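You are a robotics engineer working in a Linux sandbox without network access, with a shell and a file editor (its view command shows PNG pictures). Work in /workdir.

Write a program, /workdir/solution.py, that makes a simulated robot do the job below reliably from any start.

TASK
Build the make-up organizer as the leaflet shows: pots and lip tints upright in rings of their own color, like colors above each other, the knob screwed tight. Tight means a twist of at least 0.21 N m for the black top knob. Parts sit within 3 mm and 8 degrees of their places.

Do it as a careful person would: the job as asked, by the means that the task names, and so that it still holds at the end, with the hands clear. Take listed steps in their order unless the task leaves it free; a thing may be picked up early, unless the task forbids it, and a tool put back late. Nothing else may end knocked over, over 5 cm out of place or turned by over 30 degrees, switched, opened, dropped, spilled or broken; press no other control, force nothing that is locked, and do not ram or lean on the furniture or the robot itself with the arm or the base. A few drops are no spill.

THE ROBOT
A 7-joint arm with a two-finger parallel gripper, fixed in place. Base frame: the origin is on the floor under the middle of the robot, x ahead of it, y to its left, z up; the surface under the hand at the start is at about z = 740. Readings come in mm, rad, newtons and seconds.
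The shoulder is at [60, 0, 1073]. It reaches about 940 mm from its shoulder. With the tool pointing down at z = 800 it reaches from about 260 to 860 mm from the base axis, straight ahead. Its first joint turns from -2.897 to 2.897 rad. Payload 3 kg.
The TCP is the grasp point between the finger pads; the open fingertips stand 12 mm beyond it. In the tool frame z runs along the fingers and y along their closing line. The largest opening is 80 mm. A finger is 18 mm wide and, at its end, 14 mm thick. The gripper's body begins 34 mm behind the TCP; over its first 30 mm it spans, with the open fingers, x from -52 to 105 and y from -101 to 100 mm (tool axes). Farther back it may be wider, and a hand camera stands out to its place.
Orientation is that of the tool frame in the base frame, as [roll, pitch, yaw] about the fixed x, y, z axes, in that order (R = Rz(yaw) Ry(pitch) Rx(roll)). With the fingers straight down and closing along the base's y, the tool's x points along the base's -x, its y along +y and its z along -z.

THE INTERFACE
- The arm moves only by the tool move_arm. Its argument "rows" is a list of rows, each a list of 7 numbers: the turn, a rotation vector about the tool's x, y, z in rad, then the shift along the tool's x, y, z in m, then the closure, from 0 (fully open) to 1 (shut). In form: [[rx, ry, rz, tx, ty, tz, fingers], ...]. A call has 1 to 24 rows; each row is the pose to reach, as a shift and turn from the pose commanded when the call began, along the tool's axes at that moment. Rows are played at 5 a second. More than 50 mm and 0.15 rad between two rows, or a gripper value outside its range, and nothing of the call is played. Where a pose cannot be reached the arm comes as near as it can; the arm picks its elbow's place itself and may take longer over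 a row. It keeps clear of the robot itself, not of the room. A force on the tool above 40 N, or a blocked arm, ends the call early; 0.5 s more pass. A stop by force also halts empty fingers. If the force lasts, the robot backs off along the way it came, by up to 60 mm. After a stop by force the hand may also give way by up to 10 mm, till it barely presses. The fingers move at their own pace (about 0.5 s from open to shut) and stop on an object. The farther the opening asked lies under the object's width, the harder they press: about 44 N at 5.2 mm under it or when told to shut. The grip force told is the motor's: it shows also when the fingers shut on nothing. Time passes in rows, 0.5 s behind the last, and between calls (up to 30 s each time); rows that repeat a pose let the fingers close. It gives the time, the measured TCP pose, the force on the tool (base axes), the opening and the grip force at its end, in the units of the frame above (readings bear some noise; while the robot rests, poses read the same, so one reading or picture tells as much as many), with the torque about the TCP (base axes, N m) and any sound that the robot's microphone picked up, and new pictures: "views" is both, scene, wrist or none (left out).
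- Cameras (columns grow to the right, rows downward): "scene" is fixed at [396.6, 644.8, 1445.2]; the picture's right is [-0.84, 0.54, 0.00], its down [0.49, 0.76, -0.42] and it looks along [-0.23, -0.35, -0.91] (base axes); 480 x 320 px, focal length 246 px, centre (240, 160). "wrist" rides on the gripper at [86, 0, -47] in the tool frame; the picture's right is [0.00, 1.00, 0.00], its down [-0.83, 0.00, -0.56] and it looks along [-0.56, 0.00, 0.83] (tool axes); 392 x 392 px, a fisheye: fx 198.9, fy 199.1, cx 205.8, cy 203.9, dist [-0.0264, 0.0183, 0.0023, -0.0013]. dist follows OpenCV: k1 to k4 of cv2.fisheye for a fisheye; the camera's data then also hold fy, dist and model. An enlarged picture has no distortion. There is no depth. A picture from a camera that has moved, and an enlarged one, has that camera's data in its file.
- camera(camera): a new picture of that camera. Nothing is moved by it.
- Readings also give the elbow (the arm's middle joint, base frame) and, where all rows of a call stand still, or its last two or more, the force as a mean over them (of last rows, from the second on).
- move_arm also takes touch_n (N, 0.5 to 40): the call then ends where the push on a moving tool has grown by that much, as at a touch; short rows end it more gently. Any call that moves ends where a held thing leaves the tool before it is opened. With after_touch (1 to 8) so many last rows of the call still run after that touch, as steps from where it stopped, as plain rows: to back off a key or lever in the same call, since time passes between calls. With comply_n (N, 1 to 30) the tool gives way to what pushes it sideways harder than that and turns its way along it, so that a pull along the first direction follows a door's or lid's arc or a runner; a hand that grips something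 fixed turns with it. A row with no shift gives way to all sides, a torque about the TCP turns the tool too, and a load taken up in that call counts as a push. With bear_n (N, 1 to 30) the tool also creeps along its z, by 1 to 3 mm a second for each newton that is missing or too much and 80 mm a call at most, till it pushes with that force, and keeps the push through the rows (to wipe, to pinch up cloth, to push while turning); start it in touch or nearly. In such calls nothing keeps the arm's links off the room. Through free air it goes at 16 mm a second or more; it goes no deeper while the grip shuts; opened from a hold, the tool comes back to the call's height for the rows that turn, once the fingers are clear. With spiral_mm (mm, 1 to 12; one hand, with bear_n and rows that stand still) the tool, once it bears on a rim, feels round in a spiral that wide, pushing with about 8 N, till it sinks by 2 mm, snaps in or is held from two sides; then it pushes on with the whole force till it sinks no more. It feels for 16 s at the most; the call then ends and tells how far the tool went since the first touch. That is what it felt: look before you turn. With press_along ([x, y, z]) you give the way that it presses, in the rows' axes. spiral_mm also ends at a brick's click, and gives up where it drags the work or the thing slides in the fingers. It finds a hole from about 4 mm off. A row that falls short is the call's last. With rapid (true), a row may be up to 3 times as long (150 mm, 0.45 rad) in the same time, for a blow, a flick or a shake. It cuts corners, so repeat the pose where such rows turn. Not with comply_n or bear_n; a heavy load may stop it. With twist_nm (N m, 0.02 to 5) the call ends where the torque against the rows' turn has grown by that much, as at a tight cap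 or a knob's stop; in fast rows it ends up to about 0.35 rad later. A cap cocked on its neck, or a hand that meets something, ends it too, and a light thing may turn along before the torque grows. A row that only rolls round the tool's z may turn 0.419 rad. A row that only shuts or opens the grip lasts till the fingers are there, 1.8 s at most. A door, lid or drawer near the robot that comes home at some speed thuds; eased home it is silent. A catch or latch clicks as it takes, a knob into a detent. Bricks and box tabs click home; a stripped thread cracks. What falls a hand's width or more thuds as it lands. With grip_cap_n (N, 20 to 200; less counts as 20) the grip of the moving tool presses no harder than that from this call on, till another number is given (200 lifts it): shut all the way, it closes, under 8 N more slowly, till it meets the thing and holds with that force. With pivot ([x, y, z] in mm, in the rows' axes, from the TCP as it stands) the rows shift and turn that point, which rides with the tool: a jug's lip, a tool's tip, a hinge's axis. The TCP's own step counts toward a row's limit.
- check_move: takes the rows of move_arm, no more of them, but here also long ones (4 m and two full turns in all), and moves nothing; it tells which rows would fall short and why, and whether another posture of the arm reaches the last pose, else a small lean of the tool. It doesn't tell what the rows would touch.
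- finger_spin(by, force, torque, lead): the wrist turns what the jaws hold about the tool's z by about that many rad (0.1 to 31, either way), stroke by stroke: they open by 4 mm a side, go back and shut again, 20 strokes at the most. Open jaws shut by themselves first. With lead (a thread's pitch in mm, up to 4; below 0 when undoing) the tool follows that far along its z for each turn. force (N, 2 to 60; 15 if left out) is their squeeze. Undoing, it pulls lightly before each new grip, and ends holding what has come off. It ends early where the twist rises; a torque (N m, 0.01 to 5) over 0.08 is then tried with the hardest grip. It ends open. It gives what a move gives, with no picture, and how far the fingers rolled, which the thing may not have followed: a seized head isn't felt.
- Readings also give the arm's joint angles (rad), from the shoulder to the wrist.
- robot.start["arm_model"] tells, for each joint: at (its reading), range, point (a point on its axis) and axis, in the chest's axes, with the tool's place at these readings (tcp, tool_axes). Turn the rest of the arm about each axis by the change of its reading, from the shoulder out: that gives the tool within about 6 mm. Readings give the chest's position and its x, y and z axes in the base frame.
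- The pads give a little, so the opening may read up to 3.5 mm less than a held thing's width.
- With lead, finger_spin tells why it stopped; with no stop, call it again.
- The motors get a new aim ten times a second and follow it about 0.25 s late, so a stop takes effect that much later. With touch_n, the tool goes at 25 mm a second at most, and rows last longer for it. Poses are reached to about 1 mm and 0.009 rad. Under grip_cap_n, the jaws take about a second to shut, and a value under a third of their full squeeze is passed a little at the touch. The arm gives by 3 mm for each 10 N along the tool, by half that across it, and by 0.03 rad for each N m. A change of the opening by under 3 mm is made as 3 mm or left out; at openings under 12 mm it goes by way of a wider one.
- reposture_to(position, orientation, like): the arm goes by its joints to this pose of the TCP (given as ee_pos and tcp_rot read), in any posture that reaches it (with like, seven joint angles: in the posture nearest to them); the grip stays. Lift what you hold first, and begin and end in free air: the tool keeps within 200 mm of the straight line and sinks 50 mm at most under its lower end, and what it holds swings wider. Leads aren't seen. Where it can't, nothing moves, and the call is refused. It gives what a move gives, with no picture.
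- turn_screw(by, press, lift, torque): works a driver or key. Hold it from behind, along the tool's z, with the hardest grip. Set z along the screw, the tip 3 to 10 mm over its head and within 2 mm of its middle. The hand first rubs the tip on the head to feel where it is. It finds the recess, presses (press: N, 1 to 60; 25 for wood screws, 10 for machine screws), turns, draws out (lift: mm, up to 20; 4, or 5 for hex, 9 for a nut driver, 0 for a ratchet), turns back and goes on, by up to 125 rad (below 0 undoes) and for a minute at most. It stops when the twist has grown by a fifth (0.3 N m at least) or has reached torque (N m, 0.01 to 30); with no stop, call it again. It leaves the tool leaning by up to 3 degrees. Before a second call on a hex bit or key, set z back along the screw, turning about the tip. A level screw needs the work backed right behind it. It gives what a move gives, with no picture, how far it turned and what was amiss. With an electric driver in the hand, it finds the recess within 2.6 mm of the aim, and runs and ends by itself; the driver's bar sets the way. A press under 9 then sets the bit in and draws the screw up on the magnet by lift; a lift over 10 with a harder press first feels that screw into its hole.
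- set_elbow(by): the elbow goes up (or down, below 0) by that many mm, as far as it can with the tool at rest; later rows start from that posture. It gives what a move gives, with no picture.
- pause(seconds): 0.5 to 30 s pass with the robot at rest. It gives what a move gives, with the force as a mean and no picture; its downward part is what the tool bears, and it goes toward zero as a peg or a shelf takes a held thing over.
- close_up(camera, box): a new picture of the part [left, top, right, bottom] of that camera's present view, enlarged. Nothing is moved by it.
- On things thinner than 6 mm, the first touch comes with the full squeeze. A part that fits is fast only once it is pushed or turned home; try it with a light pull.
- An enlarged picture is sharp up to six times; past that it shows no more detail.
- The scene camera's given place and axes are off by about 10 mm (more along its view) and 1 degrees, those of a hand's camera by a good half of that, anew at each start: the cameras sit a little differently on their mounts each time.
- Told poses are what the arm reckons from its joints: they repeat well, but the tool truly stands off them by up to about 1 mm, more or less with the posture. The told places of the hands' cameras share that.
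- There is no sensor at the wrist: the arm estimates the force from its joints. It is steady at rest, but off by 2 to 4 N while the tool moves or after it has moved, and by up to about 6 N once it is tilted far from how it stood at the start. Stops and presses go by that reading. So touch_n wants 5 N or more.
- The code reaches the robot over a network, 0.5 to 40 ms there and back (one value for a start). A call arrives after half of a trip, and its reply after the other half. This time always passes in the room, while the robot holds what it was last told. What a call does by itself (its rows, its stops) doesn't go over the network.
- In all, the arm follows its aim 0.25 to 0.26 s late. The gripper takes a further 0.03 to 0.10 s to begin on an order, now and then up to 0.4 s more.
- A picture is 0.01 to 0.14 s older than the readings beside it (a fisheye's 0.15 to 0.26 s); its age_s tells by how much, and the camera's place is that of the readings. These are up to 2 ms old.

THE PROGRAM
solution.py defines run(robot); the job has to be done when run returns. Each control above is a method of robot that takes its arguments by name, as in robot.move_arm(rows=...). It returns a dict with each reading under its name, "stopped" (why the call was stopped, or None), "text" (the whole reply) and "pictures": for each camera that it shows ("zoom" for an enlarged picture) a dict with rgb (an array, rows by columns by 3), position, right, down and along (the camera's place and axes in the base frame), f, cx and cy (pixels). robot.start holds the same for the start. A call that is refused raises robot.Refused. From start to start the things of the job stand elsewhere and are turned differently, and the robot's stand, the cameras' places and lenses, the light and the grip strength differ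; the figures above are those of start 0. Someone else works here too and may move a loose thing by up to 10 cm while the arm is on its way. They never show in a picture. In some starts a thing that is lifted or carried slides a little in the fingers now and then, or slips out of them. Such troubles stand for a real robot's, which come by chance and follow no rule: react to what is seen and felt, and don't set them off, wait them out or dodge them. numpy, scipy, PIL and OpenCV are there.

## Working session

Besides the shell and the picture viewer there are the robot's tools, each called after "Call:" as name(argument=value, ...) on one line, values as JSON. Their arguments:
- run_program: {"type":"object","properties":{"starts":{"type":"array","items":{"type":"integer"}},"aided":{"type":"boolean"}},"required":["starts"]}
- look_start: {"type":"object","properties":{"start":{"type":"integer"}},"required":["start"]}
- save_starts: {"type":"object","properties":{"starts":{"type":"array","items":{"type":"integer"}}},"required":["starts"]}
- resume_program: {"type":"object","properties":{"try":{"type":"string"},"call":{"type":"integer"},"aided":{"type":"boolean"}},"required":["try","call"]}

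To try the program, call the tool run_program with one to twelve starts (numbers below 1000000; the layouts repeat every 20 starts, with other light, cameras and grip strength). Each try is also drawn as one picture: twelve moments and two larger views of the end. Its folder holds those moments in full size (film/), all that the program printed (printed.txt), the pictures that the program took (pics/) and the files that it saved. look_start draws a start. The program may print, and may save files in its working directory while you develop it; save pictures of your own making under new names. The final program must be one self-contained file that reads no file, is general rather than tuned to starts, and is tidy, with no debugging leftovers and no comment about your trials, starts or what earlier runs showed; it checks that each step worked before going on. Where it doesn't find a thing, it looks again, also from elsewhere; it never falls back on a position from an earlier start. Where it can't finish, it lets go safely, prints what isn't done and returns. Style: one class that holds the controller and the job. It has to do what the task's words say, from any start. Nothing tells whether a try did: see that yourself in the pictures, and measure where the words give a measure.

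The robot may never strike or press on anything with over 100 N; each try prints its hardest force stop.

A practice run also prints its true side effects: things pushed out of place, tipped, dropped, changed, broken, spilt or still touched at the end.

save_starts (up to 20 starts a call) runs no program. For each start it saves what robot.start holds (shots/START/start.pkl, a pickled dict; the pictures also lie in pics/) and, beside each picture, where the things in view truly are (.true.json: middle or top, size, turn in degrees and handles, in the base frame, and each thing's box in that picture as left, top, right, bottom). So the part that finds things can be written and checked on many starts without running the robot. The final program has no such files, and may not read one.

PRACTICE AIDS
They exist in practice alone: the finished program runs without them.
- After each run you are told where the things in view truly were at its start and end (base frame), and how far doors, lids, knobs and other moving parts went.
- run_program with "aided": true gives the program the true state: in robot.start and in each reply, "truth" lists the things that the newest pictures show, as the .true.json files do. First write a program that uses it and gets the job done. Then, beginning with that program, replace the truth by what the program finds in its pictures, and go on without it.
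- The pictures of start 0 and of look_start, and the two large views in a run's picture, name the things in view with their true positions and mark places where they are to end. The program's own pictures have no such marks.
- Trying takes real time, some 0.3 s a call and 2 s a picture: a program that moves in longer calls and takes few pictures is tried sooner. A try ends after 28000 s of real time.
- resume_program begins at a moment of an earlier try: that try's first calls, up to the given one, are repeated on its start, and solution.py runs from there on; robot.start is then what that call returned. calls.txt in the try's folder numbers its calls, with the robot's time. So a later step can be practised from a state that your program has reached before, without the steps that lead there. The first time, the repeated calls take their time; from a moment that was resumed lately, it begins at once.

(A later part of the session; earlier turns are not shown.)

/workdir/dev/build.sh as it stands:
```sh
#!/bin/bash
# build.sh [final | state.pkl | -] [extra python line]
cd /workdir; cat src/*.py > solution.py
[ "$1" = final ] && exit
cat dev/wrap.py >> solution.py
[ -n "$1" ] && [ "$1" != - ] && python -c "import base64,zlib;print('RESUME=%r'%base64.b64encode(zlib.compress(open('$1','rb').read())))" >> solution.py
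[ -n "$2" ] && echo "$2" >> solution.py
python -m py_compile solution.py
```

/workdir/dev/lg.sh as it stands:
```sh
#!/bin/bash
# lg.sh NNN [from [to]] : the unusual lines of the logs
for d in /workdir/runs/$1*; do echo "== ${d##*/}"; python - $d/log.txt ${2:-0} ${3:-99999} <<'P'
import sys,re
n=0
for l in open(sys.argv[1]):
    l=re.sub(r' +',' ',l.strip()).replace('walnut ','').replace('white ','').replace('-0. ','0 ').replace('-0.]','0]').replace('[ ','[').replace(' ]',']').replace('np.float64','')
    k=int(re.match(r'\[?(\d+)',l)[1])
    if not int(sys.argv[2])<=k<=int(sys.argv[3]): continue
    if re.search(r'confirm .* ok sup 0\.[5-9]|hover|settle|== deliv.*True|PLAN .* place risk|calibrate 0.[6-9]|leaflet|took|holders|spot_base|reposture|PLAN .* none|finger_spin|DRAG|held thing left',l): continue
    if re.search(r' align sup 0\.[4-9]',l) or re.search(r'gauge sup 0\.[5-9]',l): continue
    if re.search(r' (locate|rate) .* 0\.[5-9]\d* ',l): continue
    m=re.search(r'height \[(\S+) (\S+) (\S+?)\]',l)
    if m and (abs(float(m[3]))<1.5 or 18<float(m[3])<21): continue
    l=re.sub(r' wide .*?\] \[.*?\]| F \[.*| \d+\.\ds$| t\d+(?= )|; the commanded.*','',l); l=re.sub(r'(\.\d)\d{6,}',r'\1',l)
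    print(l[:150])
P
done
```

```bash
cd /workdir && cat src/g_job.py
```

```text
    # ------------------------------------------------------------ handling

    def take(self, part, grip):
        """Comes over the part, sees that it is still there, and grips it."""
        self.travel(raised(part.pose @ grip.pose, 45), grip.gape)
        placed = self.confirm(part, part.pose)
        if placed is None:
            part.pose = None
            raise RuntimeError(f'the {part.name} is not where it was')
        by_edges = part.flat and abs(grip.pose[1, 1]) < 0.5
        pick = raised(placed @ grip.pose, -1.2 * by_edges)
        self.go(raised(pick, 30), rest=0)
        blocked = self.go(pick, 10, 1, touch_n=8) and self.tool()[2, 3] > pick[2, 3] + 2.5
        if not blocked:
            self.set_jaws(0)
        opening = self.reading['opening']
        if blocked or not min(grip.width, part.size[1]) - (3 if part.flat else 4) < opening < grip.width + 2.5:
            self.set_jaws(grip.gape)
            part.pose = None
            raise RuntimeError(f'the fingers missed the {part.name}')
        held = inv(self.tool()) @ placed
        held[1, 3] = 0
        square = abs(part.size - opening).argmin() if part.flat else abs(held[1, :3]).argmax()
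        if not part.flat and abs(held[1, 2]) < 0.7:
            held[:3, :3] = swing(held[:3, 2], unit(held[:3, 2] * (1, 0, 1))) @ held[:3, :3]
        else:
            held[:3, :3] = swing(held[:3, square], np.array([0, np.copysign(1, held[1, square]), 0])) @ held[:3, :3]
        if part.flat:
            grip.width = part.size[square]
        grip.pose, grip.settled, grip.opening = inv(held), inv(held), opening
        self.held, self.grip, part.pose, part.done = part, grip, None, False

    def lift(self, height):
        """Lifts the held part, and tells whether it came along. A knob stays if its thread has caught."""
        if self.held.kind == 'knob' and self.go(raised(self.aim, 8), 2, 0, touch_n=8):
            return False
        self.go(raised(self.aim, height), 9, 0)
        return True

    def gauge(self, picture):
        """Measures how the part sits in the fingers, and tells whether it has slid."""
        part, tool = self.held, self.tool()
        held, solids = inv(self.grip.settled), self.obstacles()
        views = self.views([picture], solids)

        def fitted(start, freedom, reaches):
            placed, support = self.fit(part.shape, start, views, solids, np.array(freedom), reaches, tool[:3, :3])
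            aside = np.linalg.norm((placed @ self.grip.settled - tool)[:2, 3])
            looks = self.match(part.shape, placed[None], views)[0]
            return support + looks / 3 - np.clip(aside - 1.5, 0, 4) * 0.03, placed

        score, placed = fitted(tool @ held, (0.4, 0.4, 0.4, 0.005, 0.004, 0.005), (1.5, 1.2, 1))
        slides = self.random.normal(size=(900, 3)) * (4, 5, 0.1)
        slides[600:, 2] = np.linspace(-1.3, 1.3, 300)
        tries = tool @ np.array([nudge((x, 0, z, 0, pitch, 0)) for x, z, pitch in slides]) @ held
        starts = [raised(tool @ held, -drop) for drop in (0, 4, 8, 12)]
        starts += list(tries[np.argsort(-self.match(part.shape, tries, views))[:6 if score > 0.7 else 30]])
        better, shifted = max((fitted(start, (3, 0.4, 4, 0.005, 0.08, 0.005), (4, 3, 2, 1.2, 1)) for start in starts),
                           key=lambda result: result[0])
        has_slid = better > score + 0.07 and np.dot(apart(shifted, placed), (1, 30)) > 1.8
        self.grip.pose = inv(shifted if has_slid else placed) @ tool
        if has_slid:
            self.grip.settled = self.grip.pose
        return has_slid

    def hover(self, stance):
        """Brings the part over its berth, allowing for how it sits in the fingers. Gives the stance
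        that is still to be had, the part's pose in it, and a picture of both."""
        part = self.held
        for _ in range(4):
            ladder = (*part.stances[part.stances.index(stance):], 'stand')
            stance, tool = next(((s, tool) for s in ladder for tool in [self.berth(part, self.grip, s)[1]]
                                 if tool is not None), (stance, None))
            if tool is None:
                raise RuntimeError(f'there is no room to put the {part.name} down')
            target = tool @ inv(self.grip.pose)
            self.travel(raised(tool, 16 + (part.entry - part.level + part.size[2] / 2 if stance == 'place' else 4)))
            points = carry(self.aim @ inv(self.grip.pose), part.shape.points)
            picture = self.snap(np.vstack([points, points - 18 * UP]), 26 if part.round else 14)
            if not self.gauge(picture):
                break
        return stance, target, picture

    def align(self, target, picture):
        """The target as the picture shows it, which is free of the arm's own errors."""
        part = self.held
        solids = self.obstacles() + self.solids_of(part, self.tool() @ inv(self.grip.pose))
        form, start = self.landmark()
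        found = self.fit(form, start, [picture], solids, np.array([0.8, 0.8, 0.3, 1e-3, 1e-3, 0.004]), (2, 1.2, 1))[0]
        return pose((found @ inv(start) @ target)[:3, 3], found[:3, :3] @ start[:3, :3].T @ target[:3, :3])

    def height_over(self, target):
        return (self.tool() @ inv(self.grip.pose))[2, 3] - target[2, 3]

    def lower(self, target):
        """Lowers the part till it stands at the target's height or something keeps it up. Tells how high it stays."""
        height = self.height_over(target)
        for _ in range(4):
            self.go(raised(self.aim, -height - 2.5), 3, touch_n=7)
            before, height = height, self.height_over(target)
            if height < 2.5 or height > before - 1.5:
                break
        return height

    def push_upright(self, part, propped):
        """Pushes the lower edge of a propped part to the board's rim, so that the part rises upright."""
        rim = RIM[np.linalg.norm(RIM[:, :3, 3] - propped[:3, 3], axis=1).argmin()]
        tool = self.pusher(rim, self.obstacles())
        if tool is not None and self.reachable(tool):
            self.travel(raised(tool, 45), 50)
            self.go(raised(tool, 10), 10, 0, touch_n=8)
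            self.go(raised(tool, -5), 2, touch_n=5)
            self.go(raised(self.tool(), 1.5), 1)
            self.go(pose(-33 * rim[:3, 1]) @ self.aim, 2, touch_n=10)
            self.go(pose(8 * rim[:3, 1] + 2 * UP) @ self.aim, 2, 0)
            self.go(raised(self.aim, 60), 15)
        return rim @ pose((0, 2.5, TABLE + part.size[2] / 2))

    def feel_in(self):
        """Lets the tool feel round for the opening, and push the part in."""
        self.reading = self.robot.move_arm(rows=self.rows([self.aim] * 2), views='none', bear_n=9, spiral_mm=4,
                                           press_along=(-self.aim[2, :3]).tolist())
        self.aim = self.tool()

    def insert(self, target):
        """Lowers the part into its place, or the knob onto its thread, and tells whether it went in."""
        part = self.held
        rise = part.entry - part.level + part.size[2] / 2 + 3
        self.settle(raised(target @ self.grip.pose, rise), part.size[0] / 2 * (not part.round))
        seat = raised(target, THREAD * (part.kind == 'knob'))
        if self.lower(seat) > 2.5 and not part.flat:
            self.feel_in()
        return self.height_over(seat) < (8 if part.flat else 2.5) or not self.lift(rise + 13 - self.height_over(target))

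    def tighten(self):
        """Grips the knob anew on its axis and screws it down. Tells whether it is tight."""
        middle, self.held = self.held.seen, None
        self.set_jaws(self.grip.width + 10)
        untwist = np.clip(self.reading['joint angles'][6] + 1.4, -2.8, 2.8)
        self.settle(pose(middle + 7 * UP, downward(np.arctan2(-self.aim[0, 1], self.aim[1, 1]) + untwist)))
        for _ in range(5):
            self.reading = self.robot.finger_spin(by=31, force=25, torque=0.33, lead=1.25)
            self.aim, self.opening = self.tool(), self.reading['opening']
            if 'torque' in (self.reading['stopped'] or '') and self.reading['fingers rolled'] < 1:
                return True
        return False

    def let_go(self):
        """Opens the fingers and rises."""
        self.held = None
        self.set_jaws(max(self.grip.width + 7, self.reading['opening']))
        self.play(self.line(raised(self.aim, 20), 10) + [raised(self.aim, 35)] + [raised(self.aim, 50)] * 3)

    def deliver(self, stance):
        """Puts the held part in its place, or down on a free spot."""
        for count, shift in enumerate((*SHIFTS[:None if self.held.flat else 4], None)):
            if count == 3:
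                self.track_base()
            stance, target, picture = self.hover(stance if shift or stance != 'place' else 'stand')
            if stance != 'place':
                self.go(raised(self.aim, -self.height_over(target) - 6), 4, touch_n=6)
                break
            if self.insert(self.align(target, picture) @ pose((*shift, 0))):
                break
        self.leave(stance, target)

    def leave(self, stance, target):
        """Lets go of the part where it has arrived, and looks at how it came to rest."""
        part = self.held
        part.seen = (self.tool() @ inv(self.grip.pose))[:3, 3]
        screwed = part.kind == 'knob' and stance == 'place'
        firm = not screwed or self.tighten()
        self.let_go()
        if screwed:
            self.track_base()
            target = self.places(part)[0]
        if stance == 'prop':
            target = self.push_upright(part, target)
        placed = self.confirm(part, target) if stance == 'place' else None
        if placed is not None:
            self.note(part, placed)
        if placed is None or not self.in_place(part):
            if stance == 'place':
                self.track_base()
            self.look_for(part, part.seen, 25, [target])
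        part.done = stance == 'place' and firm and part.pose is not None and self.in_place(part)

    # ------------------------------------------------------------ the job

    def move(self, part, stance):
        grip = self.plan(part, stance)
        if grip:
            self.take(part, grip)
            if self.lift(30):
                self.deliver(stance)
            else:
                self.leave('place', None)
        return bool(grip)

    def drag(self, part):
        """Draws a part that lies too near to other things into the open, with the shut fingers pressed on it."""
        press, shift = self.plan_drag(part)
        if press is None:
            return False
        self.travel(raised(press, 25), 0)
        if self.go(raised(press, -6), 5, touch_n=5):
            self.go(raised(self.tool(), -3))
            self.go(pose(shift + 6 * unit(shift)) @ self.aim, 2, 2, touch_n=12)
        self.go(raised(self.aim, 40), 10)
        self.set_jaws(80)
        self.track_base()
        self.look_for(part, part.seen + shift / 2, 40)
        return True

    def advance(self, parts):
        """Takes one of the parts a step nearer to its place, or else clears room round it."""
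        for part in self.parts:
            if part.pose is None and (part.seen is not None or any(part is other for other in parts)):
                self.find(part)
        for part in parts:
            if part.kind != 'knob' and part.pose[2, 2] > 0.8 and self.in_place(part):
                part.done = True
                return
        on_base = [part for part in parts if abs(carry(part.pose, part.shape.points)[:, :2]).max(1).min() < 90]
        for group in (on_base, parts):
            for rung in range(4):
                if any((rung or part.pose[2, 2] > 0.8) and self.move(part, stance)
                       for part in group for stance in part.stances[rung:rung + 1]):
                    return
            if any(self.drag(part) for part in group):
                return
        others = [other for other in self.parts if other.round and not other.done and other.kind != parts[0].kind
                  and other.pose is not None and apart(other.pose, parts[0].pose)[0] < 170]
        for other in sorted(others, key=lambda other: apart(other.pose, parts[0].pose)[0]):
            if any(self.move(other, stance) for stance in other.stances[1:]):
                return
        parts[0].pose = None
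        raise RuntimeError(f'the {parts[0].name} cannot be gripped')

    def back_off(self):
        """After a step that went wrong: rises, and puts down what is still in the fingers."""
        if self.tool()[2, 3] < 200:
            self.go(raised(self.tool(), 40), 15)
        if self.held:
            self.deliver('stand')

    def pursue(self, open_task):
        """Works on the parts of which the test is true, until there are none."""
        troubled = False
        for _ in range(45):
            try:
                if troubled:
                    self.back_off()
                    self.track_base()
                troubled, parts = False, list(filter(open_task, self.parts))
                if not parts:
                    return
                self.advance(parts)
            except (RuntimeError, ValueError, self.robot.Refused) as trouble:
                print(f'Trying again: {trouble}.')
                troubled = True
        raise LookupError(f'the {parts[0].name} would not go in')

    def inspect(self):
        """Looks the top of the organizer over, and takes back what does not stand in its place."""
        pictures = self.look_around((0, 0, 100), 230, 90, 3, (-0.2, 0.1))
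        for part in self.parts:
            if part.kind in ('knob', 'tint'):
                solids = self.obstacles(part)
                score, placed = self.rate(part, part.pose, self.views(pictures, solids), solids)
                self.note(part, placed)
                if score < SURE or not self.in_place(part):
                    part.done = self.look_for(part, part.seen, 25) and self.in_place(part)

    def build(self):
        self.survey(self.find_site())
        if any(part.pose is None for part in self.parts):
            self.survey([], (0.05, 0.35), ZONES + OUTSKIRTS)
        self.pursue(lambda part: part.kind in SQUAT and part.pose is not None and part.pose[2, 2] <= 0.8)
        for kind in KINDS:
            self.pursue(lambda part: part.kind == kind and not part.done)
        self.inspect()
        self.pursue(lambda part: not part.done)

    def give_up(self):
        """Sets down whatever is still in the fingers, and lifts the hand clear."""
        for step in (self.back_off, lambda: self.held and self.go(raised(self.aim, -250), 5, touch_n=5),
                     lambda: self.held and self.let_go(), lambda: self.go(raised(self.aim, 60))):
            try:
                step()
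            except (RuntimeError, ValueError, self.robot.Refused) as trouble:
                print(f'While stopping: {trouble}.')

    def work(self):
        try:
            self.build()
        except (LookupError, RuntimeError, ValueError, self.robot.Refused) as trouble:
            print(f'Stopping: {trouble}.')
            self.give_up()
        missing = [part.name for part in self.parts if not part.done]
        print(f'Not done: {", ".join(missing)}.' if missing else 'The organizer is built.')


def run(robot):
    Organizer(robot).work()
```

```bash
cd /workdir && ls runs/035_start163/*state.pkl | tail -30 | tr '\n' ' '; ls runs/035_start167/*state.pkl | tr '\n' ' '; cat dev/wrap.py
```

```text
runs/035_start163/0107_state.pkl runs/035_start163/0133_state.pkl runs/035_start163/0160_state.pkl runs/035_start163/0182_state.pkl runs/035_start163/0203_state.pkl runs/035_start163/0224_state.pkl runs/035_start163/0240_state.pkl runs/035_start163/0285_state.pkl runs/035_start163/0306_state.pkl runs/035_start163/0325_state.pkl runs/035_start163/0337_state.pkl runs/035_start163/0377_state.pkl runs/035_start163/0405_state.pkl runs/035_start163/0430_state.pkl runs/035_start163/0450_state.pkl runs/035_start163/0470_state.pkl runs/035_start163/0490_state.pkl runs/035_start163/0503_state.pkl runs/035_start163/0546_state.pkl runs/035_start163/0573_state.pkl runs/035_start163/0591_state.pkl runs/035_start163/0602_state.pkl runs/035_start163/0793_state.pkl runs/035_start167/0111_state.pkl runs/035_start167/0121_state.pkl runs/035_start167/0159_state.pkl runs/035_start167/0178_state.pkl runs/035_start167/0196_state.pkl runs/035_start167/0219_state.pkl runs/035_start167/0233_state.pkl runs/035_start167/0272_state.pkl runs/035_start167/0293_state.pkl runs/035_start167/0315_state.pkl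 runs/035_start167/0334_state.pkl runs/035_start167/0352_state.pkl runs/035_start167/0371_state.pkl runs/035_start167/0384_state.pkl runs/035_start167/0414_state.pkl runs/035_start167/0444_state.pkl runs/035_start167/0491_state.pkl runs/035_start167/0515_state.pkl runs/035_start167/0546_state.pkl runs/035_start167/0566_state.pkl runs/035_start167/0579_state.pkl runs/035_start167/0601_state.pkl runs/035_start167/0626_state.pkl runs/035_start167/0649_state.pkl runs/035_start167/0674_state.pkl runs/035_start167/0696_state.pkl runs/035_start167/0735_state.pkl runs/035_start167/0745_state.pkl runs/035_start167/0779_state.pkl runs/035_start167/0925_state.pkl runs/035_start167/0926_state.pkl runs/035_start167/0950_state.pkl runs/035_start167/0975_state.pkl 

# ======== dev wrapper
import pickle, time, base64, zlib, traceback
np.set_printoptions(precision=2, suppress=True, linewidth=200)
class Counting:
    def __init__(s, r, start, n): s.r=r; s.n=n; s.start=start; s.Refused=r.Refused; s.wall=0; s.t0=time.time(); s.n0=n; s.truth=[]
    def __getattr__(s, k):
        f=getattr(s.r,k)
        def g(**kw):
            if s.n>LIMIT+s.n0 or time.time()-s.t0>WALL: raise KeyboardInterrupt
            s.n+=1; t=time.time(); out=f(**kw); s.wall+=time.time()-t
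            if k=='finger_spin' or 'spiral_mm' in kw or out.get('sound') or (out.get('stopped') and 'as much' not in out['stopped']) or (k=='check_move' and 'short' in out['text']): LOG.append(f"   [{s.n} {k}] {out.get('stopped')} | {out.get('sound')} | {out['text'][:120] if k=='check_move' else (out['ee_pos'],out['text'][out['text'].find('chest axes')+60:][-200:].replace(chr(10),'; ')) if k!='move_arm' or 'spiral_mm' in kw else ''}")
            if out.get('truth'): s.truth=out['truth']
            if k=='reposture_to': LOG.append(f"   [{s.n} reposture] {out['joint angles']}")
            return out
        return g
SURVEY=False; FORCE=[]; LOG=[]; LIMIT=750; WALL=2100; TROUBLES=4
def desc(T):
    return 'None' if T is None else f"{T[:3,3].round(1)} ax{T[:3,2].round(3)} yaw{np.degrees(np.arctan2(T[1,0],T[0,0])):.1f}"
class Dev(Organizer):
    count=0; pending=None; dropped=[]
    def log(s,*a): LOG.append(f"{s.robot.n:4d} t{s.reading['t']:.0f} "+' '.join(str(x) for x in a))
    def develop(s,shot,wrist=True):
        p=super().develop(shot,wrist); p.jpg=cv2.imencode('.png',shot['rgb'])[1]; p.call=s.robot.n; return p
    def keep(s,tag,pictures,**kw):
        ps=[Record(**{k:v for k,v in vars(p).items() if k not in('lab','hsv','likeness','eye','depth','vacant')}) for p in pictures]
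        name=f'{s.robot.n:04d}_{tag}.pkl'
        pickle.dump(dict(pictures=ps,state=s.state(),**kw),open(name,'wb'))
    def state(s):
        return dict(base=s.base,board=s.board,site=s.site,mount=s.mount,aim=s.aim,opening=s.opening,fixtures=s.fixtures,leaflet=s.leaflet,n=s.robot.n,reading={k:v for k,v in s.reading.items() if k!='pictures'},
                    parts=[{k:v for k,v in vars(p).items() if k in('pose','seen','done','tries')} for p in s.parts],held=[i for i,p in enumerate(s.parts) if p is s.held],
                    grip=s.grip and Record(**{k:v for k,v in vars(s.grip).items() if k!='points'}),start={k:(v if k!='pictures' else {'wrist':{**v['wrist'],'rgb':np.zeros(v['wrist']['rgb'].shape[:2]+(0,))}}) for k,v in s.robot.start.items()})
    def snap(s,*a):
        s.last=super().snap(*a); return s.last
    def fit(s,*a,**k):
        r=super().fit(*a,**k); s.fits=getattr(s,'fits',[])[-50:]+[(a[1],*r)]; return r
    def feel_height(s):
        z=s.site[2,3]; r=super().feel_height(); s.log('feel_height',r,round(z,1),s.site[2,3].round(1)); return r
    def find_leaflet(s,P):
        s.keep('survey',P); super().find_leaflet(P); lf=s.leaflet[0]; s.log('leaflet',round(lf[0]-lf[3]),round(lf[2],3))
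    def calibrate(s,P,**k):
        q=super().calibrate(P,**k); s.log('calibrate',round(q,2),s.site[:3,3],s.mount[:3,3]); return q
    def spot_base(s,*a):
        r=super().spot_base(*a); s.log('spot_base',round(r[0],2),desc(r[1])); return r
    def find_in_holders(s,P):
        super().find_in_holders(P)
        s.log('holders',[(round(float(q),2),p.pose is not None and round(float(p.pose[0,3]),1)) for (a,T,q),p in zip(s.fits[-8:],s.parts)])
    def locate(s,part,P,lo,hi,hints=(),decoys=()):
        t=time.process_time(); r=super().locate(part,P,lo,hi,hints,decoys); s.log('locate',part.name,round(r[0],2),desc(r[1]),s.tru(r[1]) if r[1] is not None and len(P)<6 else '',f'{time.process_time()-t:.1f}s')
        if len(P)<6: s.keep('locate',P,part=part.name,result=r,box=(lo,hi),hints=hints,truth=s.robot.truth)
        return r
    def confirm(s,part,T):
        r=super().confirm(part,T); a,F,q=s.fits[-1]; m=s.match(part.shape,F[None],s.views([s.last],s.obstacles(part)))[0]
        s.log('confirm',part.name,'FAIL' if r is None else 'ok',f'sup {q:.2f} match {m:.2f} d',(F-T)[:3,3].round(1),round(turn_of(F[:3,:3]@T[:3,:3].T)[2]*1e3)); s.keep('confirm',[s.last],part=part.name,expected=T,result=(q,F)); return r
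    def plan(s,part,stance):
        t=time.process_time(); g=super().plan(part,stance)
        if g: T=part.pose@g.pose; s.log('PLAN',part.name,stance,f'risk {g.risk:.1f} w{g.width} at',inv(g.pose)[:3,3].round(1),f'lean {np.arcsin(T[2,0]):.2f} head {np.degrees(np.arctan2(-T[0,1],T[1,1])):.0f} {time.process_time()-t:.1f}s')
        else: s.log('PLAN',part.name,stance,f'none {time.process_time()-t:.1f}s')
        return g
    def take(s,part,grip):
        super().take(part,grip); s.log('took',s.reading['opening'],s.tru(s.tool()@inv(grip.pose)) if 0 else '')
    def drag(s,part):
        t=time.process_time(); r=super().drag(part); s.log('DRAG',part.name,r,desc(part.pose)); return r
    def plan_drag(s,part):
        t=time.process_time(); r=super().plan_drag(part); s.log('plan_drag',desc(r[0]),r[1],f'{time.process_time()-t:.1f}s'); return r
    def travel(s,end,opening=None):
        k=[i for i,p in enumerate(s.parts) if p is s.held]
        if k and k[0] in s.force and k[0] not in s.dropped:
            s.dropped=s.dropped+k; way=s.route(s.aim,end); poses=[]
            for stop in way: poses+=s.line(stop,start=poses[-1] if poses else None)
            n=int(np.random.default_rng(int(s.reading['t']*10)).uniform(.15,1)*len(poses)); rows=s.rows(poses[max(0,n-18):n+2]) if n<=18 else None
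            if rows is None: s.play(poses[:n-18]); rows=s.rows(poses[n-18:n+2])
            for r in rows[-2:]: r[6]=float(max(0,1-(s.reading['opening']+5)/80))
            s.reading=s.robot.move_arm(rows=rows+rows[-1:]*2,views='none'); s.aim=s.tool(); lost,s.held=s.held,None; lost.seen=(s.aim@inv(s.grip.pose))[:3,3]; s.opening=s.reading['opening']
            s.log('FORCED DROP',lost.name,n,len(poses),lost.seen.round()); raise RuntimeError('forced')
        return super().travel(end,opening)
    def tru(s,T):
        if not s.robot.truth: return ''
        e,t=min(((carry(inv(s.site),t['centre'])-T[:3,3],t) for t in s.robot.truth),key=lambda x:np.linalg.norm(x[0]))
        return f" TRUE{(e@s.tool()[:3,:3]).round(1)} tilt {t['tilt']}/{np.degrees(np.arccos(T[2,2].clip(-1,1))):.0f}" if np.linalg.norm(e)<60 else ''
    def gauge(s,p):
        a=s.grip.settled; s.keep('gauge',[p],part=s.held.name,before=a,expected=s.tool()@inv(a),result=(0,None)); s.fits=[]; r=super().gauge(p); A,B=inv(a),inv(s.grip.pose); T=inv(s.tool()); w=max(s.fits[1:],key=lambda f:f[2]); W=T@w[1]
        s.log('gauge','SLID' if r else '',f'sup {s.fits[0][2]:.2f} d',(B-A)[:3,3].round(1),(turn_of(B[:3,:3]@A[:3,:3].T)*1e3).round(),f'wide {w[2]:.2f}',(W-A)[:3,3].round(1),(turn_of(W[:3,:3]@A[:3,:3].T)*1e3).round(),s.tru(s.tool()@B))
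        f=f'{s.robot.n:04d}_gauge.pkl'; d=pickle.load(open(f,'rb')); d['result']=(0,s.tool()@B); pickle.dump(d,open(f,'wb')); return r
    def hover(s,stance):
        r=super().hover(stance); T=s.aim; s.log('hover',r[0],r[1][:3,3].round(),f'lean {np.arcsin(T[2,0]):.2f} head {np.degrees(np.arctan2(-T[0,1],T[1,1])):.0f}'); return r
    def align(s,T,p):
        r=super().align(T,p); a,F,q=s.fits[-1]; s.log(f'align sup {q:.2f}',(r-T)[:3,3].round(1),(turn_of(r[:3,:3]@T[:3,:3].T)*1e3).round()); return r
    def settle(s,goal,lever=0):
        n=s.robot.n; super().settle(goal,lever); T=s.tool(); s.log('settle',s.robot.n-n,(T-goal)[:3,3].round(1),(turn_of(T[:3,:3]@goal[:3,:3].T)*1e3).round())
    def height_over(s,T):
        h=super().height_over(T)
        if s.pending!=s.robot.n: s.log('height',(s.tool()@inv(s.grip.pose)-T)[:3,3].round(1),'F',(np.array(s.reading['wrist_force'])@s.aim[:3,:3].T@s.aim[:3,:3]@s.site[:3,:3]).round(1),'M',(np.array(s.reading['torque'])@s.site[:3,:3]).round(2))
        s.pending=s.robot.n; return h
    def insert(s,T):
        r=super().insert(T)
        if not r: s.log('insert MISSED')
        return r
    def track_base(s):
        a=s.base; super().track_base(); s.log('track_base',[round(f[2],2) for f in s.fits[-2:]],desc(s.fits[-1][1]),'->',desc(s.base))
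    def lift(s,h):
        r=super().lift(h)
        if not r: s.log('STUCK',s.reading['wrist_force'])
        return r
    def lower(s,T):
        s.pending=s.robot.n; return super().lower(T)
    def rate(s,part,*a,**k):
        r=super().rate(part,*a,**k)
        if part.done: s.log('rate',part.name,round(r[0],2),desc(r[1]))
        return r
    def leave(s,stance,T):
        p=s.held; super().leave(stance,T); s.log('== delivered',p.name,stance,p.done,'' if p.done else desc(p.pose))
    def advance(s,parts):
        pickle.dump(s.state(),open(f'{s.robot.n:04d}_state.pkl','wb'))
        if SURVEY: raise KeyboardInterrupt
        s.troubles=getattr(s,'troubles',0)
        if s.troubles>TROUBLES: raise KeyboardInterrupt
        try: super().advance(parts)
        except Exception as e: s.log('!! TROUBLE',repr(e)); s.troubles+='forced' not in repr(e); raise
    def survey(s,*a,**k):
        if not (RESUME and s.count==0): super().survey(*a,**k)
        s.count+=1
    def find_site(s): return [] if RESUME else super().find_site()
RESUME=None
def run(robot):
    st=RESUME and pickle.loads(zlib.decompress(base64.b64decode(RESUME))); t=time.time()
    o=Dev(Counting(robot,st['start'] if st else robot.start,st['n'] if st else 0))
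    g=np.random.default_rng(int(abs(robot.start['pictures']['scene']['position'][0])*100)) if not st else None
    o.force=FORCE if isinstance(FORCE,list) else [int(g.choice(c)) for c in FORCE]
    if st:
        o.board=st.get('board',(st.get('board_hue'),.46))
        for k in('site','mount','aim','opening','fixtures','reading'): setattr(o,k,st.get(k,26))
        o.leaflet=st.get('leaflet') or o.fixtures[-22:]; o.base=st.get('base',np.eye(4)); o.fixtures=BOARD_SOLIDS+slid(BASE_SOLIDS,o.base)
        for p,d in zip(o.parts,st['parts']): vars(p).update(d)
    try: o.work()
    except KeyboardInterrupt: print('ABORTED')
    except Exception: print(traceback.format_exc()[-900:])
    finally:
        print(f"calls {o.robot.n} sim {o.reading['t']:.0f}s wall {time.time()-t:.0f}s in calls {o.robot.wall:.0f}s; missed {sum('MISSED' in l for l in LOG)} slid {sum('SLID' in l for l in LOG)} fail {sum('FAIL' in l for l in LOG)}")
        open('log.txt','w').write('\n'.join(LOG)+'\n'); pickle.dump(o.state(),open('end.pkl','wb'))
```

```bash
cd /workdir && dev/build.sh runs/035_start163/0602_state.pkl "TROUBLES=6; WALL=16000; LIMIT=260"
```

```text
(no output)
```

Call:
resume_program(try="035_start163", call=602, aided=true)

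```text
start 163: the program ran to its end; ended at 1840 s after 261 calls; force stops 1, the hardest at 46 N; side effects: mo lip purple is still touched; picture: runs/038_start163/film.png
truly, at the start (base frame, mm): long side rail middle [262.0, 545.0, 767.0], turned 45.0 degrees; white divider middle [152.0, 435.0, 775.0], turned 45.0 degrees; long side rail middle [286.0, 520.0, 767.0], turned 45.0 degrees; white divider middle [177.0, 410.0, 775.0], turned 45.0 degrees; long side rail middle [311.0, 495.0, 767.0], turned 45.0 degrees; white divider middle [201.0, 385.0, 775.0], turned 45.0 degrees; long side rail middle [336.0, 470.0, 767.0], turned 45.0 degrees; white divider middle [226.0, 361.0, 775.0], turned 45.0 degrees; red blush pot middle [434.0, 1.0, 760.0], turned -37.0 degrees; pink blush pot middle [448.0, 126.0, 768.0], turned -62.0 degrees; orange blush pot middle [594.0, 67.0, 756.0], turned -155.0 degrees; purple blush pot middle [467.0, 191.0, 768.0], turned -45.0 degrees; round upper tier middle [608.0, 231.0, 763.0], turned -59.0 degrees; brass collar middle [509.0, 451.0, 750.0], turned -47.0 degrees; red lip tint middle [134.0, 325.0, 775.0], turned -18.0 degrees; pink lip tint middle [310.0, 135.0, 749.0], turned -53.0 degrees
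truly, at the end (base frame, mm): long side rail middle [331.0, 263.0, 781.0], turned 135.0 degrees; white divider middle [357.0, 291.0, 789.0], turned -135.0 degrees; long side rail middle [444.0, 264.0, 781.0], turned 45.0 degrees; white divider middle [357.0, 352.0, 789.0], turned 135.0 degrees; long side rail middle [444.0, 379.0, 781.0], turned 135.0 degrees; white divider middle [416.0, 351.0, 789.0], turned 45.0 degrees; long side rail middle [329.0, 379.0, 781.0], turned 45.0 degrees; white divider middle [417.0, 292.0, 789.0], turned -45.0 degrees; red blush pot middle [388.0, 262.0, 782.0], turned -113.0 degrees; pink blush pot middle [446.0, 322.0, 782.0], turned -49.0 degrees; orange blush pot middle [386.0, 381.0, 782.0], turned 150.0 degrees; purple blush pot middle [328.0, 321.0, 782.0], turned 151.0 degrees; round upper tier middle [388.0, 321.0, 829.0], turned -45.0 degrees; brass collar middle [387.0, 322.0, 847.0], turned 173.0 degrees; red lip tint middle [388.0, 276.0, 857.0], turned -18.0 degrees; pink lip tint middle [310.0, 135.0, 749.0], turned -53.0 degrees
ABORTED
calls 863 sim 1840s wall 979s in calls 928s; missed 0 slid 0 fail 0
```

```bash
cd /workdir && ls runs | tail -1; dev/lg.sh 038 | head -90 | cut -c1-200
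```

```text
038_start163
== 038_start163
694 PLAN tier stand risk 10.6 w33.4 at [-4.8 0. 12.4] lean 0.00 head 92
719 == delivered tier stand False [-1.9 -360. -1.1] ax[0 0. 1.] yaw-11.3
769 height [-0.3 0. 3.1]
791 track_base [(0.64), (0.65)] [-3.9 2.7 77.3] ax[0. 0 1.] yaw0.5 -> [-4. 3.5 0] ax[0. 0 1.] yaw0.4
830 PLAN purple tint lie risk 8.6 w19 at [18.8 0. 10.4] lean 0.12 head 2
853 == delivered purple tint lie False [43.7 -225.1 9.6] ax[-0.86 0.51 0] yaw-120.5
854 PLAN purple tint stand risk 6.6 w19 at [-25.5 0. 8.] lean 0.00 head -31
```

```bash
cd /workdir && cat dev/lg.sh; awk '$1>=690 && $1<=800 || /^   \[/' runs/038_start163/log.txt | cut -c1-220 | head -70
```

```text
#!/bin/bash
# lg.sh NNN [from [to]] : the unusual lines of the logs
for d in /workdir/runs/$1*; do echo "== ${d##*/}"; python - $d/log.txt ${2:-0} ${3:-99999} <<'P'
import sys,re
n=0
for l in open(sys.argv[1]):
    l=re.sub(r' +',' ',l.strip()).replace('walnut ','').replace('white ','').replace('-0. ','0 ').replace('-0.]','0]').replace('[ ','[').replace(' ]',']').replace('np.float64','')
    k=int(re.match(r'\[?(\d+)',l)[1])
    if not int(sys.argv[2])<=k<=int(sys.argv[3]): continue
    if re.search(r'confirm .* ok sup 0\.[5-9]|hover|settle|== deliv.*True|PLAN .* place risk|calibrate 0.[6-9]|leaflet|took|holders|spot_base|reposture|PLAN .* none|finger_spin|DRAG|held thing left',l): continue
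    if re.search(r' align sup 0\.[4-9]',l) or re.search(r'gauge sup 0\.[5-9]',l): continue
    if re.search(r' (locate|rate) .* 0\.[5-9]\d* ',l): continue
    m=re.search(r'height \[(\S+) (\S+) (\S+?)\]',l)
    if m and (abs(float(m[3]))<1.5 or 18<float(m[3])<21): continue
    l=re.sub(r' wide .*?\] \[.*?\]| F \[.*| \d+\.\ds$| t\d+(?= )|; the commanded.*','',l); l=re.sub(r'(\.\d)\d{6,}',r'\1',l)
    print(l[:150])
P
done
   [629 reposture] [0.99, -0.738, 0.038, 2.896, 0.094, 0.977, 1.752]
   [636 reposture] [0.672, -0.482, 0.007, 2.73, -0.012, 0.845, -2.848]
   [645 reposture] [1.278, -0.089, -0.033, 2.29, -0.117, 1.283, -0.272]
 691 t1358 locate tier 0.61 [  39.7 -109.1   47.2] ax[ 0.02 -0.61  0.8 ] yaw-6.9  12.1s
   [693 reposture] [0.12, 0.229, 0.005, 1.925, 0.059, 0.983, 1.663]
 694 t1377 PLAN tier stand risk 10.6 w33.4 at [-4.8  0.  12.4] lean 0.00 head 92 4.3s
 698 t1392 confirm tier ok sup 0.63 match 0.18 d [ 0.4 -0.1 -0.1] -1
 701 t1396 took 33.0 
 705 t1403 gauge  sup 0.72 d [-0.3 -0.1  0.3] [ 3.  3. -6.] wide 0.73 [-0.4 -0.1  0.5] [ 3.  9. -6.]  TRUE[-0.8  0.1  0.6] tilt 0/0
 705 t1403 hover stand [  -1. -360.   -5.] lean 0.65 head 90
 705 t1403 height [-0.1  0.1 19.9] F [-1.  -0.  -0.2] M [ 0.36 -0.12  0.21]
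 719 t1426 locate tier 0.63 [  -1.9 -360.    -1.1] ax[-0.  0.  1.] yaw-11.3  TRUE[0.1 0.9 0.2] tilt 0/0 0.5s
 719 t1426 == delivered tier stand False [  -1.9 -360.    -1.1] ax[-0.  0.  1.] yaw-11.3
 720 t1426 PLAN tier place risk 6.8 w33.4 at [-0. -0. 10.] lean 0.00 head -101 1.5s
 722 t1431 confirm tier ok sup 0.73 match 0.55 d [ 0.2 -0.3  0.1] 1
 725 t1436 took 33.2 
 729 t1443 gauge  sup 0.70 d [ 0.4 -0.4 -0.7] [ 0. 13.  1.] wide 0.71 [ 0.4 -0.4 -0.7] [ 0. 16.  2.]  TRUE[0.5 0.2 0.7] tilt 1/1
 729 t1443 hover place [ 0. -0. 77.] lean 0.00 head -90
 729 t1443 align sup 0.62 [-0.1 -0.1  0.3] [ 0.  0. -0.]
 730 t1445 settle 1 [-0.1  0.3 -0.1] [-2. -3.  3.]
 731 t1448 height [-0.1 -0.5  0.1] F [-0.9  1.7  1.3] M [-0.   -0.11  0.12]
 734 t1451 confirm tier ok sup 0.71 match 0.36 d [ 0.1 -0.9  0.1] 1
 734 t1451 == delivered tier place True 
 736 t1451 PLAN brass collar place risk 8.6 w22 at [ 0. -0. 10.] lean 0.00 head 90 2.7s
 740 t1465 confirm brass collar ok sup 0.84 match 0.57 d [0.5 0.1 0. ] -1
 743 t1469 took 20.9 
   [746 reposture] [1.527, 0.147, 0.017, 2.039, -0.003, 0.956, -0.808]
 749 t1484 gauge  sup 0.81 d [-0.2 -0.2 -0.2] [-1.  1. -0.] wide 0.82 [-0.2 -0.2 -0.3] [-1.  4.  0.]  TRUE[-0.7  0.2  1. ] tilt 179/0
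 749 t1484 hover place [ 0. -0. 95.] lean 0.00 head 90
 749 t1484 align sup 0.70 [0.2 0.1 0.2] [0. 0. 0.]
 751 t1487 settle 2 [ 0.1 -0.  -0.1] [4. 0. 2.]
 752 t1490 height [0.9 0.2 0. ] F [-0.4 -0.6  1.7] M [-0.06 -0.11  0.14]
 755 t1493 confirm brass collar ok sup 0.81 match 0.19 d [0.8 0.3 0. ] -4
 755 t1493 == delivered brass collar place True 
 756 t1493 PLAN black knob place risk 7.5 w30 at [-0.3  0.   6. ] lean -0.07 head 150 0.8s
 758 t1499 confirm black knob ok sup 0.72 match 0.60 d [-0.1  0.7  0. ] 3
 761 t1504 took 28.8 
 765 t1510 gauge  sup 0.55 d [-0.4 -0.2 -0.4] [ 1.  0. -0.] wide 0.56 [-1.2 -0.1  0.1] [ 1. -3. -0.]  TRUE[ 4.   0.5 45.7] tilt 180/0
 765 t1510 hover place [ -0.  -0. 113.] lean -0.07 head 150
 765 t1510 align sup 0.71 [ 0.2 -0.1  0.3] [-0.  0. -1.]
 768 t1515 settle 3 [0.3 1.  0.1] [-3.  1. -5.]
 769 t1516 height [-0.3  0.   3.1] F [ 0.9 -0.2 -0.2] M [ 0.03 -0.06  0.13]
 770 t1518 height [-0.5  0.9 -1.1] F [ 0.9 -0.1  0.9] M [0.07 0.1  0.2 ]
 774 t1525 settle 3 [-0.4 -0.3  0.5] [1. 2. 2.]
   [775 finger_spin] None | None | ([392.9, 321.6, 876.6], '0]]; fingers rolled: 18.85; strokes: 7')
   [776 finger_spin] None | None | ([392.7, 321.4, 874.4], '0]]; fingers rolled: 15.533; strokes: 6')
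   [777 finger_spin] the twist at the wrist rose to the torque asked for | None | ([392.9, 321.4, 873.8], '0]]; fingers rolled: 3.211; strokes: 4; stopped: the twist at the wrist rose to the torque asked for')
   [778 finger_spin] the force on the tool passed its limit at 46 N (the readings are from after the stop); the commanded pose is now the measured one | None | ([389.7, 320.7, 873.6], 'so far: 1, the hardest at 46 N; sto
   [779 finger_spin] the twist at the wrist rose to the torque asked for | None | ([388.8, 320.7, 873.9], '0]]; stops so far: 1, the hardest at 46 N; fingers rolled: 0.017; strokes: 2; stopped: the twist at the wrist ros
 791 t1711 track_base [np.float64(0.64), np.float64(0.65)] [-3.9  2.7 77.3] ax[ 0. -0.  1.] yaw0.5 -> [-4.   3.5 -0. ] ax[ 0. -0.  1.] yaw0.4
 792 t1711 confirm black knob ok sup 0.73 match 0.20 d [-1.  0.  0.] -2
 792 t1711 == delivered black knob place True 
 794 t1711 PLAN red tint place risk 6.1 w19 at [-4.  -0.  13.8] lean 0.28 head 30 6.8s
 798 t1728 confirm red tint ok sup 0.82 match 0.67 d [ 0.5 -0.3  0. ] 0
```

```bash
cd /workdir && sed -n '690,800p' runs/038_start163/calls.txt | cut -c1-170 | grep -n -i -E "force|stop" | head -20; head -3 runs/038_start163/calls.txt | cut -c1-200
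```

```text
1 0.3 s camera
2 0.8 s check_move
3 3.6 s move_arm
```

```bash
cd /workdir && grep -h finger_spin runs/038_start163/log.txt | cut -c1-420; sed -n '1,400p' runs/038_start163/calls.txt | grep -B1 finger_spin | head -12; grep -h "finger_spin" runs/03[1-5]*/log.txt | grep -v "None | None" | sed -E 's/\| None \| \(\[[^]]*\], .{0,4}//' | cut -c1-140 | sed -E 's/the twist at the wrist rose to the torque asked for/TW/g' | head -70
```

```text
   [775 finger_spin] None | None | ([392.9, 321.6, 876.6], '0]]; fingers rolled: 18.85; strokes: 7')
   [776 finger_spin] None | None | ([392.7, 321.4, 874.4], '0]]; fingers rolled: 15.533; strokes: 6')
   [777 finger_spin] the twist at the wrist rose to the torque asked for | None | ([392.9, 321.4, 873.8], '0]]; fingers rolled: 3.211; strokes: 4; stopped: the twist at the wrist rose to the torque asked for')
   [778 finger_spin] the force on the tool passed its limit at 46 N (the readings are from after the stop); the commanded pose is now the measured one | None | ([389.7, 320.7, 873.6], 'so far: 1, the hardest at 46 N; stopped: the force on the tool passed its limit at 46 N (the readings are from after the stop); the commanded pose is now the measured one; fingers rolled: 0.0; strokes: 1')
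   [779 finger_spin] the twist at the wrist rose to the torque asked for | None | ([388.8, 320.7, 873.9], '0]]; stops so far: 1, the hardest at 46 N; fingers rolled: 0.017; strokes: 2; stopped: the twist at the wrist rose to the torque asked for')
   [552 finger_spin] TW ; fingers rolled: 2.356; strokes: 3; stopped: the twist at the wris
   [553 finger_spin] TW ; fingers rolled: 0.017; strokes: 2; stopped: the twist at the wris
   [382 finger_spin] TW ; fingers rolled: 3.211; strokes: 4; stopped: the twist at the wris
   [383 finger_spin] TW ; fingers rolled: 0.017; strokes: 2; stopped: the twist at the wris
   [538 finger_spin] TW ; fingers rolled: 2.601; strokes: 3; stopped: the twist at the wris
   [539 finger_spin] TW ; fingers rolled: 0.017; strokes: 2; stopped: the twist at the wris
   [387 finger_spin] TW ; fingers rolled: 2.356; strokes: 3; stopped: the twist at the wris
   [388 finger_spin] TW ; fingers rolled: 0.995; strokes: 4; stopped: the twist at the wris
   [509 finger_spin] TW ; stops so far: 1, the hardest at 40 N; fingers rolled: 2.531; stro
   [510 finger_spin] TW ; stops so far: 1, the hardest at 40 N; fingers rolled: 0.017; stro
   [389 finger_spin] TW ; fingers rolled: 2.356; strokes: 3; stopped: the twist at the wris
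   [390 finger_spin] TW ; fingers rolled: 0.017; strokes: 2; stopped: the twist at the wris
   [677 finger_spin] TW ; fingers rolled: 2.548; strokes: 3; stopped: the twist at the wris
   [678 finger_spin] TW ; fingers rolled: 0.122; strokes: 2; stopped: the twist at the wris
   [396 finger_spin] TW ; fingers rolled: 2.67; strokes: 3; stopped: the twist at the wrist
   [397 finger_spin] TW ; fingers rolled: 0.017; strokes: 2; stopped: the twist at the wris
   [433 finger_spin] TW ; fingers rolled: 3.648; strokes: 4; stopped: the twist at the wris
   [434 finger_spin] TW ; fingers rolled: 0.035; strokes: 2; stopped: the twist at the wris
   [562 finger_spin] TW ; fingers rolled: 2.356; strokes: 4; stopped: the twist at the wris
   [563 finger_spin] TW ; fingers rolled: 0.227; strokes: 2; stopped: the twist at the wris
   [414 finger_spin] TW ; fingers rolled: 2.827; strokes: 3; stopped: the twist at the wris
   [415 finger_spin] TW ; fingers rolled: 0.017; strokes: 2; stopped: the twist at the wris
   [475 finger_spin] TW ; fingers rolled: 2.548; strokes: 3; stopped: the twist at the wris
   [476 finger_spin] TW ; fingers rolled: 0.017; strokes: 2; stopped: the twist at the wris
   [445 finger_spin] TW ; fingers rolled: 4.346; strokes: 4; stopped: the twist at the wris
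   [446 finger_spin] TW ; fingers rolled: 0.035; strokes: 2; stopped: the twist at the wris
   [521 finger_spin] TW ; fingers rolled: 3.211; strokes: 4; stopped: the twist at the wris
   [522 finger_spin] TW ; fingers rolled: 0.367; strokes: 2; stopped: the twist at the wris
   [760 finger_spin] TW ; fingers rolled: 2.793; strokes: 3; stopped: the twist at the wris
   [761 finger_spin] TW ; fingers rolled: 0.017; strokes: 2; stopped: the twist at the wris
   [888 finger_spin] TW ; fingers rolled: 2.548; strokes: 3; stopped: the twist at the wris
   [889 finger_spin] TW ; fingers rolled: 0.017; strokes: 2; stopped: the twist at the wris
```

```bash
cd /workdir && grep -n finger_spin runs/038_start163/calls.txt; cat > solution.py <<'E'
def show(r):
    print({k: r[k] for k in ('t','ee_pos','tcp_rot','wrist_force','torque','opening','finger_force','joint angles','stopped') if k in r})
def run(robot):
    show(robot.start)
    r = robot.finger_spin(by=31, force=25, torque=0.33, lead=1.25); show(r); print(r['text'][-300:])
    r = robot.camera(camera='wrist')
E
```

```text
775:775 1586.6 s finger_spin
776:776 1646.2 s finger_spin
777:777 1676.9 s finger_spin
778:778 1683.7 s finger_spin
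779:779 1694.7 s finger_spin
```

Call:
resume_program(try="038_start163", call=777, aided=true)

```text
start 163: the program ran to its end; ended at 1684 s after 2 calls; force stops 1, the hardest at 51 N; side effects: mo knob is still touched; picture: runs/039_start163/film.png
truly, at the start (base frame, mm): long side rail middle [262.0, 545.0, 767.0], turned 45.0 degrees; white divider middle [152.0, 435.0, 775.0], turned 45.0 degrees; long side rail middle [286.0, 520.0, 767.0], turned 45.0 degrees; white divider middle [177.0, 410.0, 775.0], turned 45.0 degrees; long side rail middle [311.0, 495.0, 767.0], turned 45.0 degrees; white divider middle [201.0, 385.0, 775.0], turned 45.0 degrees; long side rail middle [336.0, 470.0, 767.0], turned 45.0 degrees; white divider middle [226.0, 361.0, 775.0], turned 45.0 degrees; red blush pot middle [434.0, 1.0, 760.0], turned -37.0 degrees; pink blush pot middle [448.0, 126.0, 768.0], turned -62.0 degrees; orange blush pot middle [594.0, 67.0, 756.0], turned -155.0 degrees; purple blush pot middle [467.0, 191.0, 768.0], turned -45.0 degrees; round upper tier middle [608.0, 231.0, 763.0], turned -59.0 degrees; brass collar middle [509.0, 451.0, 750.0], turned -47.0 degrees; red lip tint middle [134.0, 325.0, 775.0], turned -18.0 degrees; pink lip tint middle [310.0, 135.0, 749.0], turned -53.0 degrees
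truly, at the end (base frame, mm): long side rail middle [333.0, 264.0, 781.0], turned 135.0 degrees; white divider middle [359.0, 291.0, 789.0], turned -135.0 degrees; long side rail middle [446.0, 264.0, 781.0], turned 45.0 degrees; white divider middle [359.0, 352.0, 789.0], turned 136.0 degrees; long side rail middle [447.0, 379.0, 781.0], turned 135.0 degrees; white divider middle [419.0, 351.0, 789.0], turned 45.0 degrees; long side rail middle [332.0, 379.0, 781.0], turned 45.0 degrees; white divider middle [419.0, 292.0, 789.0], turned -45.0 degrees; red blush pot middle [390.0, 262.0, 782.0], turned -113.0 degrees; pink blush pot middle [448.0, 322.0, 782.0], turned -47.0 degrees; orange blush pot middle [388.0, 381.0, 782.0], turned 150.0 degrees; purple blush pot middle [330.0, 322.0, 782.0], turned 151.0 degrees; round upper tier middle [390.0, 321.0, 829.0], turned -45.0 degrees; brass collar middle [389.0, 322.0, 847.0], turned 173.0 degrees; red lip tint middle [134.0, 325.0, 775.0], turned -18.0 degrees; pink lip tint middle [310.0, 135.0, 749.0], turned -53.0 degrees
{'t': 1676.9, 'ee_pos': [392.9, 321.5, 873.8], 'tcp_rot': [-3.138, 0.009, -1.384], 'wrist_force': [-1.1, 1.2, -0.1], 'torque': [-0.06, -0.19, 0.06], 'opening': 44.2, 'finger_force': 0.1, 'joint angles': [0.311, 0.124, 0.442, 2.531, -0.101, 0.492, -0.92], 'stopped': 'the twist at the wrist rose to the torque asked for'}
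{'t': 1683.7, 'ee_pos': [389.8, 320.9, 873.8], 'tcp_rot': [3.138, 0.005, -1.383], 'wrist_force': [0.9, 1.7, -0.7], 'torque': [-0.21, 0.0, 0.16], 'opening': 28.2, 'finger_force': 26.5, 'joint angles': [0.312, 0.12, 0.445, 2.534, -0.094, 0.501, -0.923], 'stopped': 'the force on the tool passed its limit at 51 N (the readings are from after the stop); the commanded pose is now the measured one'}
osition: [-0.1, -0.0, 1073.0]
chest axes: [[1.0, 0.0, 0.0], [0.0, 1.0, 0.0], [0.0, 0.0, 1.0]]
stops so far: 1, the hardest at 51 N
stopped: the force on the tool passed its limit at 51 N (the readings are from after the stop); the commanded pose is now the measured one
fingers rolled: 0.0
strokes: 1
```

```bash
cd /workdir; dev/build.sh runs/035_start167/0384_state.pkl "TROUBLES=8; WALL=16000; LIMIT=330"
```

```text
(no output)
```

Call:
resume_program(try="035_start167", call=384, aided=true)

```text
start 167: the program ran to its end; ended at 1361 s after 331 calls; force stops 0; side effects: none; picture: runs/040_start167/film.png
truly, at the start (base frame, mm): long side rail middle [297.0, 792.0, 767.0], turned 45.0 degrees; white divider middle [187.0, 682.0, 775.0], turned 45.0 degrees; long side rail middle [322.0, 767.0, 767.0], turned 45.0 degrees; white divider middle [212.0, 658.0, 775.0], turned 45.0 degrees; long side rail middle [346.0, 742.0, 767.0], turned 45.0 degrees; white divider middle [237.0, 633.0, 775.0], turned 45.0 degrees; long side rail middle [371.0, 718.0, 767.0], turned 45.0 degrees; white divider middle [262.0, 608.0, 775.0], turned 45.0 degrees; red blush pot middle [646.0, 346.0, 756.0], turned -51.0 degrees; pink blush pot middle [460.0, 358.0, 768.0], turned 49.0 degrees; orange blush pot middle [455.0, 264.0, 760.0], turned -49.0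 degrees; purple blush pot middle [525.0, 441.0, 768.0], turned 176.0 degrees; round upper tier middle [620.0, 493.0, 763.0], turned 45.0 degrees; brass collar middle [448.0, 745.0, 759.0], turned 157.0 degrees; red lip tint middle [412.0, 327.0, 775.0], turned 95.0 degrees; pink lip tint middle [447.0, 412.0, 787.0], turned -33.0 degrees
truly, at the end (base frame, mm): long side rail middle [371.0, 511.0, 781.0], turned 135.0 degrees; white divider middle [398.0, 600.0, 789.0], turned -45.0 degrees; long side rail middle [486.0, 627.0, 781.0], turned 135.0 degrees; white divider middle [459.0, 601.0, 789.0], turned -135.0 degrees; long side rail middle [370.0, 626.0, 781.0], turned 45.0 degrees; white divider middle [459.0, 539.0, 789.0], turned 134.0 degrees; long side rail middle [485.0, 512.0, 781.0], turned 45.0 degrees; white divider middle [398.0, 540.0, 789.0], turned 45.0 degrees; red blush pot middle [428.0, 510.0, 782.0], turned -21.0 degrees; pink blush pot middle [489.0, 569.0, 782.0], turned 174.0 degrees; orange blush pot middle [455.0, 264.0, 760.0], turned -49.0 degrees; purple blush pot middle [369.0, 570.0, 782.0], turned 115.0 degrees; round upper tier middle [620.0, 493.0, 763.0], turned 45.0 degrees; brass collar middle [448.0, 745.0, 759.0], turned 157.0 degrees; red lip tint middle [412.0, 327.0, 775.0], turned 95.0 degrees; pink lip tint middle [447.0, 412.0, 787.0], turned -33.0 degrees
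ABORTED
calls 715 sim 1360s wall 682s in calls 596s; missed 0 slid 0 fail 0
```

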